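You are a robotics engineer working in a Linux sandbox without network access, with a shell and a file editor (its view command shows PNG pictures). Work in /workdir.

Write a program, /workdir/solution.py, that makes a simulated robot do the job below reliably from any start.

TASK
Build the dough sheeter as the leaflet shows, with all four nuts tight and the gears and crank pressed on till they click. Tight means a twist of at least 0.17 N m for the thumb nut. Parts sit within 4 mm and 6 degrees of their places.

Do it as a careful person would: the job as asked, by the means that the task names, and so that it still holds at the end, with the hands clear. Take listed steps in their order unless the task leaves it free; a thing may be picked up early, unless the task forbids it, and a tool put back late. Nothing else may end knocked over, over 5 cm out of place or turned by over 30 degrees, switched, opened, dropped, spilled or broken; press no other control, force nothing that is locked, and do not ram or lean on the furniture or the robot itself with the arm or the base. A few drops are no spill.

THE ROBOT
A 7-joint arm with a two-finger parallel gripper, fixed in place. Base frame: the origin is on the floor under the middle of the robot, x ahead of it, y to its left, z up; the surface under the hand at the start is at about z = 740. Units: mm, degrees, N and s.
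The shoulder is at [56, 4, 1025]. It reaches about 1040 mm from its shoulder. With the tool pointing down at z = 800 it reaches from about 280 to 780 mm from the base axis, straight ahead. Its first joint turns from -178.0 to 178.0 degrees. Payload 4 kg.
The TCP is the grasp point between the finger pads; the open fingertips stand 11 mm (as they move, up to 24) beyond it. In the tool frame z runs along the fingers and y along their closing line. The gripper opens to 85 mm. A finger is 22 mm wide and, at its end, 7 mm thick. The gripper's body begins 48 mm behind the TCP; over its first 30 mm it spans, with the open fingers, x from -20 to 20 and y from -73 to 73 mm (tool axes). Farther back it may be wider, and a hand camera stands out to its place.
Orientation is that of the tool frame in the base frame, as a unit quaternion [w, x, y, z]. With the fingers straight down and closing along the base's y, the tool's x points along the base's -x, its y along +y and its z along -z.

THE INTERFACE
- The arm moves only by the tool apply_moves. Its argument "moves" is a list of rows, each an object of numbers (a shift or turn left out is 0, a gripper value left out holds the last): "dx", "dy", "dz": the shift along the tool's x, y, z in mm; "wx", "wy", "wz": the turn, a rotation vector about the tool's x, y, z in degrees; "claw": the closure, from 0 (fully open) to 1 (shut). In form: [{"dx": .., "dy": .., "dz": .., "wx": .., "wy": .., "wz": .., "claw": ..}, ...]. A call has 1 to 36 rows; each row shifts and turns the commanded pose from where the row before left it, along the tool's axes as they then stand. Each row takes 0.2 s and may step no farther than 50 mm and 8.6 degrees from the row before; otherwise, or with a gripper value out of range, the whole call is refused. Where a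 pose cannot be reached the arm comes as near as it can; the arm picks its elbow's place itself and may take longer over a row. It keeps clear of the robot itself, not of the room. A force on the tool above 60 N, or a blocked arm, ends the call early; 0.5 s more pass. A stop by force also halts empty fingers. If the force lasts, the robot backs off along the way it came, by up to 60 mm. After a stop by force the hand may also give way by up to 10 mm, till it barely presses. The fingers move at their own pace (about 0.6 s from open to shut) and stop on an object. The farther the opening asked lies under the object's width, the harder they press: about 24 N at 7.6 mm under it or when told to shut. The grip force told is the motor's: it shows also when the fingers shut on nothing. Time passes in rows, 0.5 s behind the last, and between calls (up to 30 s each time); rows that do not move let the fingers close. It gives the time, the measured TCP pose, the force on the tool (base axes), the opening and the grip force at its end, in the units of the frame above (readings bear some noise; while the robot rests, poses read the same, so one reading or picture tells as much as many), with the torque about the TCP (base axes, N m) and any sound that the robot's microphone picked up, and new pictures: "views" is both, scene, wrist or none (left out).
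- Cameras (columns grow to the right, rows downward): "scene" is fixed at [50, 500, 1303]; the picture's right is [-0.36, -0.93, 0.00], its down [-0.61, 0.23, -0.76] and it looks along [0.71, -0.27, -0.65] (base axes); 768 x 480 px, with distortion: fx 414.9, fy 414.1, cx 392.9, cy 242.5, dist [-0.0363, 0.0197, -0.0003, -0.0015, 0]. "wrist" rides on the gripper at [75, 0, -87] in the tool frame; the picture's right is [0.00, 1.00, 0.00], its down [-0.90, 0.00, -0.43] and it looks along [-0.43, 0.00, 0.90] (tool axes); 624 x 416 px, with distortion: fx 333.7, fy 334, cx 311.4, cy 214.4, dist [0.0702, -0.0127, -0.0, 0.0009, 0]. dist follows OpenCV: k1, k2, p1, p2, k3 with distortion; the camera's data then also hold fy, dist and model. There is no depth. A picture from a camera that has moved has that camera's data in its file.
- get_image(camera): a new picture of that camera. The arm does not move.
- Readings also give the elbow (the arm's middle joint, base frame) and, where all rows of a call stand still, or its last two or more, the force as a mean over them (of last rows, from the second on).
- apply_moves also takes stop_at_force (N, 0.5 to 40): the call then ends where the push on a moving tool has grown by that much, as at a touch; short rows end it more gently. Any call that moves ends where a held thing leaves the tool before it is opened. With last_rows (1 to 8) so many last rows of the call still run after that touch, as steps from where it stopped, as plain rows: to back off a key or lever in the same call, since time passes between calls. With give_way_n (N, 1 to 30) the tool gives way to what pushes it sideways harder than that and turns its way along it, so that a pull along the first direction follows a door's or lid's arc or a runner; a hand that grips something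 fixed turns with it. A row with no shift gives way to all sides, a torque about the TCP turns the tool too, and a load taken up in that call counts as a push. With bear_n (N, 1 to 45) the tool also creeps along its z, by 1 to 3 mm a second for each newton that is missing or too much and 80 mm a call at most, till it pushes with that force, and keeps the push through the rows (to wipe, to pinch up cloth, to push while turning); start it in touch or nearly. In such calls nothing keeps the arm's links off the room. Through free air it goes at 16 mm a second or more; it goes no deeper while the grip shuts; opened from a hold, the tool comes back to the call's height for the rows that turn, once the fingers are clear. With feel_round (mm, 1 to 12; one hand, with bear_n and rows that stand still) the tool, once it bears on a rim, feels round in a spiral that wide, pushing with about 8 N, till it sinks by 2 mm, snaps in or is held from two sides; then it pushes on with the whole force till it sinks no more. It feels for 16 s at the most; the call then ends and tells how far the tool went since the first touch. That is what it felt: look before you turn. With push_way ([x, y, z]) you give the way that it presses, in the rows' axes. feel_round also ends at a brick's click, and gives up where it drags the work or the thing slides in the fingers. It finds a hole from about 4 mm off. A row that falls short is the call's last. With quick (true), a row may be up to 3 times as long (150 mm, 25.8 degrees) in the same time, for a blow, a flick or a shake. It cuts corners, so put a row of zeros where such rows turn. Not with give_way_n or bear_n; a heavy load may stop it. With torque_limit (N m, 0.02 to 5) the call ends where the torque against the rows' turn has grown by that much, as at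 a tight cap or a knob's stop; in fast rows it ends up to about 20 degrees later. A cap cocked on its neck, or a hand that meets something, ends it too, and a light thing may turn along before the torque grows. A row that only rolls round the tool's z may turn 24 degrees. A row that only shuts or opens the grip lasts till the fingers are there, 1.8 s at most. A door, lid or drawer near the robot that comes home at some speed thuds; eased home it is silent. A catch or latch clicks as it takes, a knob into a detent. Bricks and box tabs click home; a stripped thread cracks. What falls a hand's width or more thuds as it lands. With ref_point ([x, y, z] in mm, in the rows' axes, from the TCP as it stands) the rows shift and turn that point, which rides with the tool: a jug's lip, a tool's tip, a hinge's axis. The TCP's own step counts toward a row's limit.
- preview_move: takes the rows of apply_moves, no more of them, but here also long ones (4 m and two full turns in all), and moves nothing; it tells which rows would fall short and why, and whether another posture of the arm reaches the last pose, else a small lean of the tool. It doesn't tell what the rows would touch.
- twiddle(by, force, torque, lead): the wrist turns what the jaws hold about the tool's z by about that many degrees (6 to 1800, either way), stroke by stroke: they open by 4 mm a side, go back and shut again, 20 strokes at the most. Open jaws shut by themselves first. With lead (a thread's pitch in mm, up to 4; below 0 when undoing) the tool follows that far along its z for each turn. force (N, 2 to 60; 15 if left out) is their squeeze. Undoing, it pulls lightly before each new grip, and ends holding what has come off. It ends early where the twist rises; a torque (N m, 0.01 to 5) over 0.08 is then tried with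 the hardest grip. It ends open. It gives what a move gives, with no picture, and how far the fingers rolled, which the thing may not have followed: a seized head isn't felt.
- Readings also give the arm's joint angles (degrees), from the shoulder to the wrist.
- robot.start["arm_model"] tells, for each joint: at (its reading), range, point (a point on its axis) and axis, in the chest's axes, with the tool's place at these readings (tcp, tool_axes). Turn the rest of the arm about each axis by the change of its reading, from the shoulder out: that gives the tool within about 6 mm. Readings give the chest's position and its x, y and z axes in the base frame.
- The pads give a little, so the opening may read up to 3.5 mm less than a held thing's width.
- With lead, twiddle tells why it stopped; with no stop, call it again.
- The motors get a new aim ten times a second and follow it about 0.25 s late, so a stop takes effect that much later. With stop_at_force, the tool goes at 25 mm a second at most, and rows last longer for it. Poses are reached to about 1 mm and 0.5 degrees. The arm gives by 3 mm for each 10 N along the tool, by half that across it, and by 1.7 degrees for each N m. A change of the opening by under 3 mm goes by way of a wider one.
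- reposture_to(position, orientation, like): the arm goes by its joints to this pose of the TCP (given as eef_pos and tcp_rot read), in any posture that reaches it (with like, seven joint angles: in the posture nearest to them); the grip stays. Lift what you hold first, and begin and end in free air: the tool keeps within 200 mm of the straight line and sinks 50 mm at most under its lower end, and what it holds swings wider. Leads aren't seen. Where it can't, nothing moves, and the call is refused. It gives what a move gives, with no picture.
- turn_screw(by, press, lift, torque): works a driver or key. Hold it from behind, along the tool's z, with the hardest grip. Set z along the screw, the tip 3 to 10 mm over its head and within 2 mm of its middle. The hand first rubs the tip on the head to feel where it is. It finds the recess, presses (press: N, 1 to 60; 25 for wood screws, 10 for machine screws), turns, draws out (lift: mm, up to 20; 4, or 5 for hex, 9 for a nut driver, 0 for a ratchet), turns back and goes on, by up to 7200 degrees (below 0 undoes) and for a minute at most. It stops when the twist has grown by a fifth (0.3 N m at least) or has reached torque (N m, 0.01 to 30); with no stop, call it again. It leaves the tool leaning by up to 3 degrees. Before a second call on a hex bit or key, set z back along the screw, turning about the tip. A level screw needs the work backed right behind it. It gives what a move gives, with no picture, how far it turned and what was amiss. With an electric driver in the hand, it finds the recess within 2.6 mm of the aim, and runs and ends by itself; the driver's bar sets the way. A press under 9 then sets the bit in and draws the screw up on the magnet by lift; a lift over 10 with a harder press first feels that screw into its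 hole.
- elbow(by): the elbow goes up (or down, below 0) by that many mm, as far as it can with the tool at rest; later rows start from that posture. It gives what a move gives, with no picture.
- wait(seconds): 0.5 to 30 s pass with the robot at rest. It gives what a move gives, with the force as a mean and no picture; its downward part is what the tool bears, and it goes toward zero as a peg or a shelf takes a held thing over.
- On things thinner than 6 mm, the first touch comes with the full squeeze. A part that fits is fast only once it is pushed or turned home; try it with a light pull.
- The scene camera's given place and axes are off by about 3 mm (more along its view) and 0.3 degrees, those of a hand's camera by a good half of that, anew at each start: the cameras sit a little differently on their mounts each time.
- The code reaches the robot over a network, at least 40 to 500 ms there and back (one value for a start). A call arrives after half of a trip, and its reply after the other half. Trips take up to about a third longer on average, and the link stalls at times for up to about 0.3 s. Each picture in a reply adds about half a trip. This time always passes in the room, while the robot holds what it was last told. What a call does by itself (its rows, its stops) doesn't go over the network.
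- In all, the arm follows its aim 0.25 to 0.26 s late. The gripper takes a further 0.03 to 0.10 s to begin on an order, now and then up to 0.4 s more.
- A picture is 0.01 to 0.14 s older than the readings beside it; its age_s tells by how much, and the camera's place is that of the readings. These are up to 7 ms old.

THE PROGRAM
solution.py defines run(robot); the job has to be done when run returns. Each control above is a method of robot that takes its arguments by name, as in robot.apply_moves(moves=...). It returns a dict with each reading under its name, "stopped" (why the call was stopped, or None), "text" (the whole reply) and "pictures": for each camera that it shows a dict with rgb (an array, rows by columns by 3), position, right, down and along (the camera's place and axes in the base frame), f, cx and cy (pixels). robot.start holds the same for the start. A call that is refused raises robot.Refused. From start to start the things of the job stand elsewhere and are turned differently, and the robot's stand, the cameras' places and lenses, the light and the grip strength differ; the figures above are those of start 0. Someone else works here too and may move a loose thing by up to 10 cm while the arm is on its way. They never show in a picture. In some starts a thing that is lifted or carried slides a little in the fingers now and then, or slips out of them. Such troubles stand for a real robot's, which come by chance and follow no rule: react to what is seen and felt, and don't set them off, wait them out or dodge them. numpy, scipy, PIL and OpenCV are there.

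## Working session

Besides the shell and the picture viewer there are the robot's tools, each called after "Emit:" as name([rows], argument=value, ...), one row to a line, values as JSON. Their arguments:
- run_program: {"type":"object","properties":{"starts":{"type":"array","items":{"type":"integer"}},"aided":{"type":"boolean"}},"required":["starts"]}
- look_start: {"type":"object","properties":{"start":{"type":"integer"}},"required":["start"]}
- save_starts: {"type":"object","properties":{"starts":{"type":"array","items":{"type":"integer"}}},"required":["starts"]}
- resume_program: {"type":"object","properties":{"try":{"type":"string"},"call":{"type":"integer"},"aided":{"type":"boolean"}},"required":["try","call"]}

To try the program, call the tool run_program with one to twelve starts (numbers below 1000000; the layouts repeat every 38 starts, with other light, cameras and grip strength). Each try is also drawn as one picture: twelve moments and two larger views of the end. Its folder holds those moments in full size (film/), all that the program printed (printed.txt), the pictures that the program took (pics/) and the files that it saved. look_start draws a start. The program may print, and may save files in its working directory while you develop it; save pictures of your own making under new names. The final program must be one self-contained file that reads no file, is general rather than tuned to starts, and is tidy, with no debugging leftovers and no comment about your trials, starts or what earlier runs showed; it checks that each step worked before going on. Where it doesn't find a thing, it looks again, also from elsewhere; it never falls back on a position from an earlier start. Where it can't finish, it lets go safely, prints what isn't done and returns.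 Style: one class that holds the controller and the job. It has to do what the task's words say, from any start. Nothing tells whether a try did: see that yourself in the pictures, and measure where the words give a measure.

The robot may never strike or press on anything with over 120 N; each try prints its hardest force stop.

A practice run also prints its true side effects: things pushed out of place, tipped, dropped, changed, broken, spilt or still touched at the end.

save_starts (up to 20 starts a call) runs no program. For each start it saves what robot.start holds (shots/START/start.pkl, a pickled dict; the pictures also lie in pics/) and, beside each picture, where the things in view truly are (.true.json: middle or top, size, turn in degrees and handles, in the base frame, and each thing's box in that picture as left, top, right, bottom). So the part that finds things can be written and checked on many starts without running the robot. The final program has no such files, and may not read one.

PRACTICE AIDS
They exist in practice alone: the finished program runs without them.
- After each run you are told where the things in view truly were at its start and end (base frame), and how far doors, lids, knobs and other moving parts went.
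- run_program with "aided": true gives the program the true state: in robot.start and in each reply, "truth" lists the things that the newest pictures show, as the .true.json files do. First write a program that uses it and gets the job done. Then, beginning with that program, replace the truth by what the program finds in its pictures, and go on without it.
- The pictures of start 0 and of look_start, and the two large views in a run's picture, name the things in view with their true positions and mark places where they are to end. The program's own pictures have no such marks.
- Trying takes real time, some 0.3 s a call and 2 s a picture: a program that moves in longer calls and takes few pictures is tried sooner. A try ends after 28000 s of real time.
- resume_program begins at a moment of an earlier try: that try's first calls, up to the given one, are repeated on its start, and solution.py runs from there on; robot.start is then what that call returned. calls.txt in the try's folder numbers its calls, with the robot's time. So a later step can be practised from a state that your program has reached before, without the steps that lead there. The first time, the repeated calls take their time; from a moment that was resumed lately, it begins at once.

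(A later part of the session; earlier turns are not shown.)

```bash
cd /workdir; wc -l src/*.py; ls runs | tail -30
```

```text
   19 src/0_head.py
  192 src/a_geom.py
  143 src/b_parts.py
  311 src/c_see.py
  240 src/d_arm.py
  179 src/e_look.py
  449 src/f_job.py
   58 src/z_dev.py
 1591 total
009_start35
009_start4
009_start5
010_start8
011_start26
012_start8
013_start8
014_start8
015_start0
015_start13
015_start4
015_start8
016_start12
016_start13
016_start2
016_start31
016_start35
016_start4
017_start0
017_start11
017_start15
017_start16
017_start20
017_start26
017_start29
017_start31
017_start33
017_start36
017_start37
017_start9
```

```bash
cd /workdir; cat src/0_head.py src/a_geom.py src/b_parts.py
```

```text
"""Builds the dough sheeter of the leaflet, guided by the hand's camera and the force on the tool.

Lengths are in mm and angles in degrees; poses are 4 x 4 matrices. The sheeter's frame lies on the table under the
middle of the rollers, with x towards the gears and y away from the feed bridge.
"""
from functools import lru_cache
from itertools import product
from types import SimpleNamespace as Item

import cv2
import numpy as np
from numpy.linalg import inv
from scipy.spatial.transform import Rotation

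TABLE = 740.0
X, Y, Z = np.eye(3)
BOTH = (1, -1)


def unit(v):
    v = np.asarray(v, float)
    return v / np.linalg.norm(v, axis=-1, keepdims=True)


def cross(a, b):
    return a[..., (1, 2, 0)] * b[..., (2, 0, 1)] - a[..., (2, 0, 1)] * b[..., (1, 2, 0)]


def pose(shift=(0, 0, 0), turn=(0, 0, 0)):
    """4 x 4 pose from a shift and a rotation vector in degrees."""
    T = np.eye(4)
    T[:3, :3] = cv2.Rodrigues(np.radians(np.asarray(turn, float)))[0]
    T[:3, 3] = shift
    return T


def at(x=0.0, y=0.0, z=0.0, yaw=0.0):
    return pose((x, y, z), (0, 0, yaw))


def frame(origin, z, y):
    """Pose whose z axis is z and whose y axis lies nearest to y."""
    z = unit(z)
    x = unit(cross(np.asarray(y, float), z))
    T = np.eye(4)
    T[:3] = np.column_stack([x, cross(z, x), z, origin])
    return T


def put(T, points):
    return np.asarray(points, float) @ T[:3, :3].T + T[:3, 3]


def turn_of(T):
    return Rotation.from_matrix(T[:3, :3]).as_rotvec(degrees=True)


def yaw_of(T):
    return np.degrees(np.arctan2(T[1, 0], T[0, 0]))


def apart(A, B):
    """Distance and angle between two poses."""
    return np.linalg.norm(A[:3, 3] - B[:3, 3]), np.linalg.norm(turn_of(inv(A) @ B))


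def between(A, B, s):
    """The pose at share s of the straight way from A to B."""
    return pose(s * (B[:3, 3] - A[:3, 3])) @ A @ pose(turn=s * turn_of(inv(A) @ B))


def prism(axis, lo, hi, corners, cut=False, radius=None):
    """Convex solid: corners run anticlockwise in the two axes that follow `axis`."""
    e = np.roll(np.eye(3), -axis, axis=0)
    ring = np.asarray(corners, float) @ e[1:]
    along = unit(np.roll(ring, -1, axis=0) - ring)
    sides = cross(along, e[0])
    return Item(axis=e[0], lo=lo, hi=hi, ring=ring, along=along, sides=sides, cut=cut, radius=radius,
                normals=np.vstack([sides, e[0], -e[0]]), offsets=np.r_[(sides * ring).sum(1), hi, -lo])


def box(x, y, z, cut=False):
    """Box from three ranges; a single number is a width about zero."""
    (x0, x1), (y0, y1), (z0, z1) = [(-r / 2, r / 2) if np.isscalar(r) else sorted(r) for r in (x, y, z)]
    return prism(2, z0, z1, [(x0, y0), (x1, y0), (x1, y1), (x0, y1)], cut)


def rod(axis, lo, hi, middle, diameter, cut=False):
    n = 12 if diameter < 11 else 24
    a = (np.arange(n) - 0.5) * 2 * np.pi / n
    corners = np.c_[np.cos(a), np.sin(a)] * diameter / 2 / np.cos(np.pi / n) + middle
    return prism(axis, lo, hi, corners, cut, diameter / 2)


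def depth(shape, points):
    """Signed distance, a little short of the true one, from points to a shape (below 0 inside)."""
    d = np.maximum.reduceat(points @ shape.normals.T - shape.offsets, shape.starts, axis=1)
    outer = d[:, ~shape.cut].min(1)
    return np.maximum(outer, -d[:, shape.cut].min(1)) if shape.cut.any() else outer


def shadowed(shape, points, eye):
    """Which points the shape hides from the eye."""
    gap = shape.offsets + shape.slack - points @ shape.normals.T
    rate = (eye - points) @ shape.normals.T
    t = gap / np.where(np.abs(rate) < 1e-9, 1e-9, rate)
    enter = np.maximum.reduceat(np.where(rate < -1e-9, t, 0), shape.starts, axis=1).clip(0)
    leave = np.minimum.reduceat(np.where(rate >= -1e-9, t, 1), shape.starts, axis=1).clip(None, 1)
    hit = (enter < leave)[:, ~shape.cut]
    for j in np.flatnonzero(shape.cut):
        hit &= (enter[:, ~shape.cut] < enter[:, j:j + 1]) | (leave[:, ~shape.cut] > leave[:, j:j + 1])
    return hit.any(1)


def spread(a, b, step):
    n = max(1, round(np.linalg.norm(b - a) / step))
    return a + (np.arange(n)[:, None] + 0.5) / n * (b - a)


def build(solids, step=2.5):
    """Shape from solids and cuts, with points along its sharp edges and points on its skin."""
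    counts = [len(s.offsets) for s in solids]
    cut = np.array([s.cut for s in solids])
    shape = Item(normals=np.vstack([s.normals for s in solids]), offsets=np.concatenate([s.offsets for s in solids]),
                 starts=np.cumsum([0] + counts[:-1]), cut=cut, slack=np.repeat(np.where(cut, 0.15, -0.15), counts),
                 rounds=np.array([(*(p + s.ring.mean(0)), *s.axis, s.radius) for s in solids if s.radius and not s.cut
                                  for p in spread(s.lo * s.axis, s.hi * s.axis, step)]).reshape(-1, 7),
                 corners=[np.vstack([s.ring + s.lo * s.axis, s.ring + s.hi * s.axis]) for s in solids if not s.cut])
    lines = []
    for s in solids:
        for i, (a, b) in enumerate(zip(s.ring, np.roll(s.ring, -1, axis=0))):
            for h in (s.lo, s.hi):
                rim = spread(a, b, 1e3 if s.radius else step) + h * s.axis
                lines.append((rim, s.along[i], s.axis, s.sides[i]))
            foot, u, v = ((a + b) / 2, s.sides[i], s.along[i]) if s.radius else (a, s.along[i], -s.along[i - 1])
            if not s.radius or i % 3 == 0:
                lines.append((spread(foot + s.lo * s.axis, foot + s.hi * s.axis, step), s.axis, u, v))
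    points = np.vstack([line[0] for line in lines])
    way, u, v = [np.vstack([np.tile(line[k], (len(line[0]), 1)) for line in lines]) for k in (1, 2, 3)]
    inside = sum(depth(shape, points + 0.1 * (i * u + j * v)) < 0 for i in (1, -1) for j in (1, -1))
    first = np.zeros(len(points), bool)
    first[np.unique(points.round(1), axis=0, return_index=True)[1]] = True
    sharp = (inside % 2 == 1) & first
    shape.points, shape.ways, shape.skin = points[sharp], way[sharp], points[(inside > 0) & (inside < 3) & first]
    shape.low, shape.high = shape.skin.min(0), shape.skin.max(0)
    shape.middle = (shape.low + shape.high) / 2
    shape.radius = np.linalg.norm(shape.skin - shape.middle, axis=1).max()
    cloud = np.random.default_rng(0).uniform(shape.low, shape.high, (2000, 3))
    shape.bulk = cloud[depth(shape, cloud) < -0.5][:300]
    return shape


def clearance(movers, things, within):
    """Least gap between two lists of (shape, pose) pairs; gaps wider than `within` are not told apart."""
    gap = within
    for a, A in movers:
        skin = put(A, a.skin)
        low, high = skin.min(0) - within, skin.max(0) + within
        for b, B in things:
            middle, half = put(B, b.middle), np.abs(B[:3, :3]) @ (b.high - b.middle)
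            if (middle + half < low).any() or (middle - half > high).any():
                continue
            for solid, points in ((a, put(inv(A) @ B, b.skin)), (b, put(inv(B), skin))):
                points = points[((points > solid.low - within) & (points < solid.high + within)).all(1)]
                if len(points):
                    gap = min(gap, depth(solid, points).min())
    return gap


def outline(shape, eye, stride=1):
    """Points and directions of the edges and round outlines that the shape shows to the eye."""
    centre, axis, radius = shape.rounds[:, :3], shape.rounds[:, 3:6], shape.rounds[:, 6:]
    out = eye - centre
    out -= axis * (out * axis).sum(1, keepdims=True)
    c = radius / np.maximum(np.linalg.norm(out, axis=1, keepdims=True), radius)
    rims = [centre + c * (c * out + side * np.sqrt(1 - c * c) * cross(axis, out)) for side in BOTH]
    points, ways = np.vstack([shape.points, *rims])[::stride], np.vstack([shape.ways, axis, axis])[::stride]
    proud = np.vstack([shape.points, *(centre + 1.02 * (rim - centre) for rim in rims)])[::stride]
    seen = ~shadowed(shape, proud, eye)
    return points[seen], ways[seen]


def project(view, q):
    """Pixels of points given in the camera's frame."""
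    z = np.maximum(q[..., 2], 1.0)
    x, y = (q[..., 0] / z).clip(-1.6, 1.6), (q[..., 1] / z).clip(-1.6, 1.6)
    k1, k2, p1, p2, k3 = view.dist
    r = x * x + y * y
    s = 1 + r * (k1 + r * (k2 + r * k3))
    return np.stack([view.K[0, 0] * (x * s + 2 * p1 * x * y + p2 * (r + 2 * x * x)) + view.K[0, 2],
                     view.K[1, 1] * (y * s + p1 * (r + 2 * y * y) + 2 * p2 * x * y) + view.K[1, 2]], -1)


def sample(image, uv):
    """Image values at pixel positions given as an array of rows by columns by two."""
    return cv2.remap(image, uv.astype(np.float32), None, cv2.INTER_LINEAR)


def trace(view, uv, normal, reach):
    """Offset along the normal, and contrast, of the picture's best edge near each pixel."""
    s = np.arange(-reach - 1.5, reach + 1.6, 0.5)
    line = uv[:, None] + s[:, None] * normal[:, None]
    side = (normal[:, ::-1] * (1, -1))[:, None]
    profile = sum(sample(view.rgb, line + k * side) for k in (-1, 0, 1)) / 3
    slope = np.linalg.norm(profile[:, 3:] - profile[:, :-3], axis=2)
    s = s[1:-2] + 0.25
    peak = (slope[:, 1:-1] >= slope[:, 2:]) & (slope[:, 1:-1] > slope[:, :-2])
    merit = peak * np.sqrt(slope[:, 1:-1]) * np.exp(-0.7 * (s[1:-1] / reach) ** 2)
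    k = merit.argmax(1) + 1
    a, b, c = [slope[np.arange(len(k)), k + j] for j in (-1, 0, 1)]
    return s[k] + (0.25 * (a - c) / np.minimum(a - 2 * b + c, -1e-6)).clip(-0.3, 0.3), b * (merit.max(1) > 0)


def slider(height, seats):
    """A block that runs in a cheek's slot, with half-round seats in its top (1) or bottom (-1)."""
    return ([box(25.8, 39.7, height)] + [box(19.4, (s * 14.4, s * 19.85), height, True) for s in BOTH]
            + [rod(0, -12.9, 12.9, (0, s * height / 2), 14, True) for s in seats])


def bores(height):
    return [rod(2, -height / 2, height / 2, (0, s * 30), 7.7, True) for s in BOTH]


def roller(end):
    return [rod(0, -66, 66, (0, 0), 40), rod(0, -68, 68, (0, 0), 36), rod(0, -98, 98, (0, 0), 12), rod(0, 98, end, (0, 0), 8)]


def gear():
    tooth = np.array([(16.5, -2, 0), (24.9, -0.7, 0), (24.9, 0.7, 0), (16.5, 2, 0)])
    return ([rod(0, -7.5, 7.5, (0, 0), 35), rod(0, -7.5, 7.5, (0, 0), 9, True)]
            + [prism(0, -7.5, 7.5, put(at(yaw=a), tooth)[:, :2]) for a in range(15, 360, 30)])


def fingertip(width):
    """How far the fingertips stand beyond the TCP."""
    return np.interp(width, (25, 42, 60, 85), (24.5, 23, 20, 11.5))


def grip(point, closing, width, bites, cost=0, pitches=range(0, 360, 10), rough=False):
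    """Poses of the tool, in a thing's frame, that close across it at a point which the fingertips pass by a bite.

    A rough grip serves only to set a thing down elsewhere.
    """
    start = frame(point, cross(X if abs(closing[0]) < 0.8 else Y, closing), closing)
    return [Item(pose=start @ pose(turn=pitch * Y) @ at(z=bite - fingertip(width), yaw=flip), width=width, cost=cost + 0.7 * rank, rough=rough)
            for pitch in pitches for flip in (0, 180) for rank, bite in enumerate(bites)]


def turns(axis, step, flip=None):
    """The turns about an axis, with or without a half turn about another, that leave a thing looking the same."""
    return [pose(turn=a * axis) @ pose(turn=f) for a in range(0, 360, step) for f in ([UP] if flip is None else [UP, 180 * flip])]


def kind(solids, colour, rests, grips=(), same=(np.eye(4),), spin=180, step=2.5, marks=(), props=()):
    """A kind of thing: its shape, the ways it can rest (the first is upright) and the yaw after which it repeats.

    Marks are places along its x axis that tell it from its like: there the table shows (True) or does not.
    Props are poses on an edge from which it tips upright by itself.
    """
    rests, props = ([pose((0, 0, height), turn) for height, turn in ways] for ways in (rests, props))
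    return Item(shape=build(solids, step), colour=colour, grips=grips, same=same, spin=spin, marks=marks, rests=rests, props=props)


def slider_kind(height, seats, colour):
    grips = (grip((0, 0, height / 2 - 5), X, 25.8, (9, 6, 3)) + grip((0, 0, 0), X, 25.8, (7, 3), 3, rough=True)
             + grip((0, 0, 0), Y, 39.7, (7, 3, 0, -3), 3, rough=True))
    rests = [(height / 2, UP), (12.9, FLAT), (19.85, ON_END)] + [(height / 2, OVER)] * (len(seats) == 1)
    return kind(slider(height, seats), colour, rests, grips, turns(Z, 180, X if len(seats) == 2 else None), step=2)


def roller_kind(end):
    return kind(roller(end), 'pale', [(26, UP), (20, UP)], grip((0, 0, 0), Y, 40, (10, 6)), turns(X, 10), 360, 4, [(107, False), (123, end < 123)])


def gear_kind(colour):
    grips = [g for x in (0, 3, 6) for g in grip((x, 0, 0), Y, 48.6, (12, 9, 5, 2), x / 4)]
    return kind(gear(), colour, [(24.3, UP), (7.5, FLAT)], grips, turns(X, 30, Z))


UP, ON_END, FLAT, OVER = (0, 0, 0), (90, 0, 0), (0, 90, 0), (180, 0, 0)
KINDS = {
    'base': kind([box(210, (-112, 54.6), (0, 16))] + [box((s * 57, s * 63), (-98.7, -33.1), (5, 16), True) for s in BOTH]
                 + [rod(2, 16, 162, (s * 82, t * 30), 5.8) for s in BOTH for t in BOTH], 'grey', [(0, UP)], spin=360, step=4),
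    'leaflet': kind([prism(0, -210, 210, [(0, 0), (152, 0), (152, 257), (148.5, 257)])], 'pale', [(0, UP)], spin=360, step=8),
    'rack': kind([box(130, 120, (0, 12))], None, [(0, UP)], step=6),
    'cheek': kind([box(17.7, (s * 15.2, s * 42.85), 120) for s in BOTH] + [box(17.7, 30.4, (-60, -38))] + bores(120), 'red',
                  [(60, UP), (9, FLAT), (43, ON_END), (60, OVER)],
                  [g for s in BOTH for g in grip((0, s * 29, 50), Y, 27.7, (14, 7)) + grip((0, s * 29, 50), X, 17.7, (14, 7), 2)
                   + grip((0, s * 29, 0), Y, 27.7, (6, 2, -1), 4, rough=True) + grip((0, s * 29, 0), X, 17.7, (9, 3), 4, rough=True)],
                  turns(Z, 180), step=3),
    'bronze bearing': slider_kind(20, [1], 'gold'),
    'gap block': slider_kind(43, BOTH, 'blue'),
    'top bearing': slider_kind(34, [-1], 'pale'),
    'white roller': roller_kind(114),
    'steel roller': roller_kind(130),
    'cap bar': kind([box(17.7, 85.7, 16)] + bores(16), 'red', [(8, UP), (9, FLAT)],
                    grip((0, 0, 0), X, 17.7, (5.5, 2, -1)) + grip((0, 0, 0), Z, 16, (-4,), 0, (0, 180), True)
                    + [g for a in (-24, -12, 12, 24) for g in grip((0, 0, 0), put(pose(turn=a * Y), X), 19.5, (1.5, -1), 5, (0, 180), True)],
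                    turns(Z, 180, X), props=[(15.5, (0, 38, 0))]),
    'thumb nut': kind([rod(2, -3.5, 8.5, (0, 0), 24.4), rod(2, -8.5, -3.5, (0, 0), 14), rod(2, -8.5, 8.5, (0, 0), 7.4, True)], 'dark',
                      [(8.5, UP), (12.2, FLAT), (8.5, OVER)], grip((0, 0, 2), Y, 24.4, (7, 3, 0, -2)), turns(Z, 15), 0),
    'white gear': gear_kind('pale'),
    'black gear': gear_kind('dark'),
    'crank': kind([rod(0, -7.5, 7.5, (0, 0), 20), rod(0, 7.5, 14.7, (0, 0), 17), box((8.5, 14.7), (0, 61.5), 13),
                   rod(0, 16, 56, (58, 0), 21), rod(0, -7.5, 7.5, (0, 0), 9, True)], 'pale', [(10.3, UP), (10.3, OVER)],
                  [g for roll in range(0, 180, 15) for g in grip((29, 58, 0), put(pose(turn=roll * X), Y), 21, (7, 3), 0,
                                                                 (-30, -15, 0, 15, 30, 150, 165, 180, 195, 210))], spin=360, step=2),
    'feed bridge': kind([box((s * 58.1, s * 61.9), 63.6, 90) for s in BOTH] + [box(116.2, 63.2, (25, 28.8))], 'pale',
                        [(45, UP), (31.8, ON_END), (45, OVER), (61.9, FLAT)],
                        [g for s in BOTH for y in (0, -8, 8) for g in grip((s * 60, y, 39), X, 3.8, (7.5, 3), abs(y) / 8)]
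                        + [g for s in BOTH for g in grip((s * 60, 0, 0), X, 3.8, (0,), 3, rough=True) + grip((s * 52, 0, 27), Y, 63.2, (8,), 3, rough=True)],
                        turns(Z, 180), step=4),
}
KINDS['crank'].shape.bulk = KINDS['crank'].shape.bulk[KINDS['crank'].shape.bulk[:, 0] < 15]


def step(name, seat, travel, host='base', way=-Z, spins=(np.eye(4),), lean=30, short=0, gap=16, thread=0):
    """A part's seat in the sheeter's frame, and how far and which way it goes there from where it first meets its host.

    The tool may lean by so many degrees there and may have to let go so many mm short of the seat. The part is
    lined up a gap before its host, and is screwed along the last mm of its way if there is a thread.
    """
    return Item(name=name, seat=at(*seat) @ at(z=0.6), travel=travel, host=host, way=way, spins=spins, lean=lean, short=short,
                gap=gap, thread=thread, snaps=way[0] != 0, part=None)


def leaflet_steps():
    sides = (-82, 82)
    return [*(step('cheek', (x, 0, 76), 146) for x in sides),
            *(step('bronze bearing', (x, 0, 48), 98, 'cheek', short=28) for x in sides),
            step('white roller', (0, 0, 58.3), 22, 'bronze bearing'),
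            *(step('gap block', (x, 0, 79.5), 78, 'cheek') for x in sides),
            step('steel roller', (0, 0, 101.3), 22, 'gap block'),
            *(step('top bearing', (x, 0, 118), 35, 'cheek') for x in sides),
            *(step('cap bar', (x, 0, 144), 26) for x in sides),
            *(step('thumb nut', (x, y, 160.5), 10, spins=turns(Z, 30), lean=1, thread=5.7) for x in sides for y in (-30, 30)),
            step('white gear', (106, 0, 58.3), 15.5, 'white roller', -X, [pose(turn=a * X) for a in (0, -30, 30)], 50, gap=26),
            step('black gear', (106, 0, 101.3), 31.5, 'steel roller', -X, [pose(turn=a * X) for a in (-15, 15, -45, 45)], 50, gap=12),
            step('crank', (121.5, 0, 101.3), 16, 'steel roller', -X, turns(X, 15), 40, gap=12),
            step('feed bridge', (0, -65.9, 50), 11)]


@lru_cache(None)
def fingers(width):
    """Shape of the fingers and their links in the tool's frame."""
    h, tip, knuckle = width / 2, fingertip(width), 62 + width * 0.16
    link = np.float32([(h + 1, tip - 37), (8, -60), (30, -95), (knuckle, -90), (knuckle, -62), (h + 30, tip - 48), (h + 14, tip - 36)])
    return build([solid for s in BOTH for solid in (
        box(22, (s * h, s * (h + 7)), (tip - 37, tip)), box(22, (s * (h + 7), s * (h + 13.5)), (tip - 38, tip - 5)),
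        prism(0, -18, 18, cv2.convexHull(link * np.float32((s, 1)))[:, 0]))], 4)


WRIST = build([box(40, 40, (-78, -48)), box(40, 84, (-100, -68)), rod(2, -150, -97, (0, 0), 76), rod(2, -330, -150, (0, 0), 92),
               box((-52, -30), 32, (-112, -80)), box((30, 97), 28, (-114, -81)), box((30, 82), 92, (-165, -135))], 6)
```

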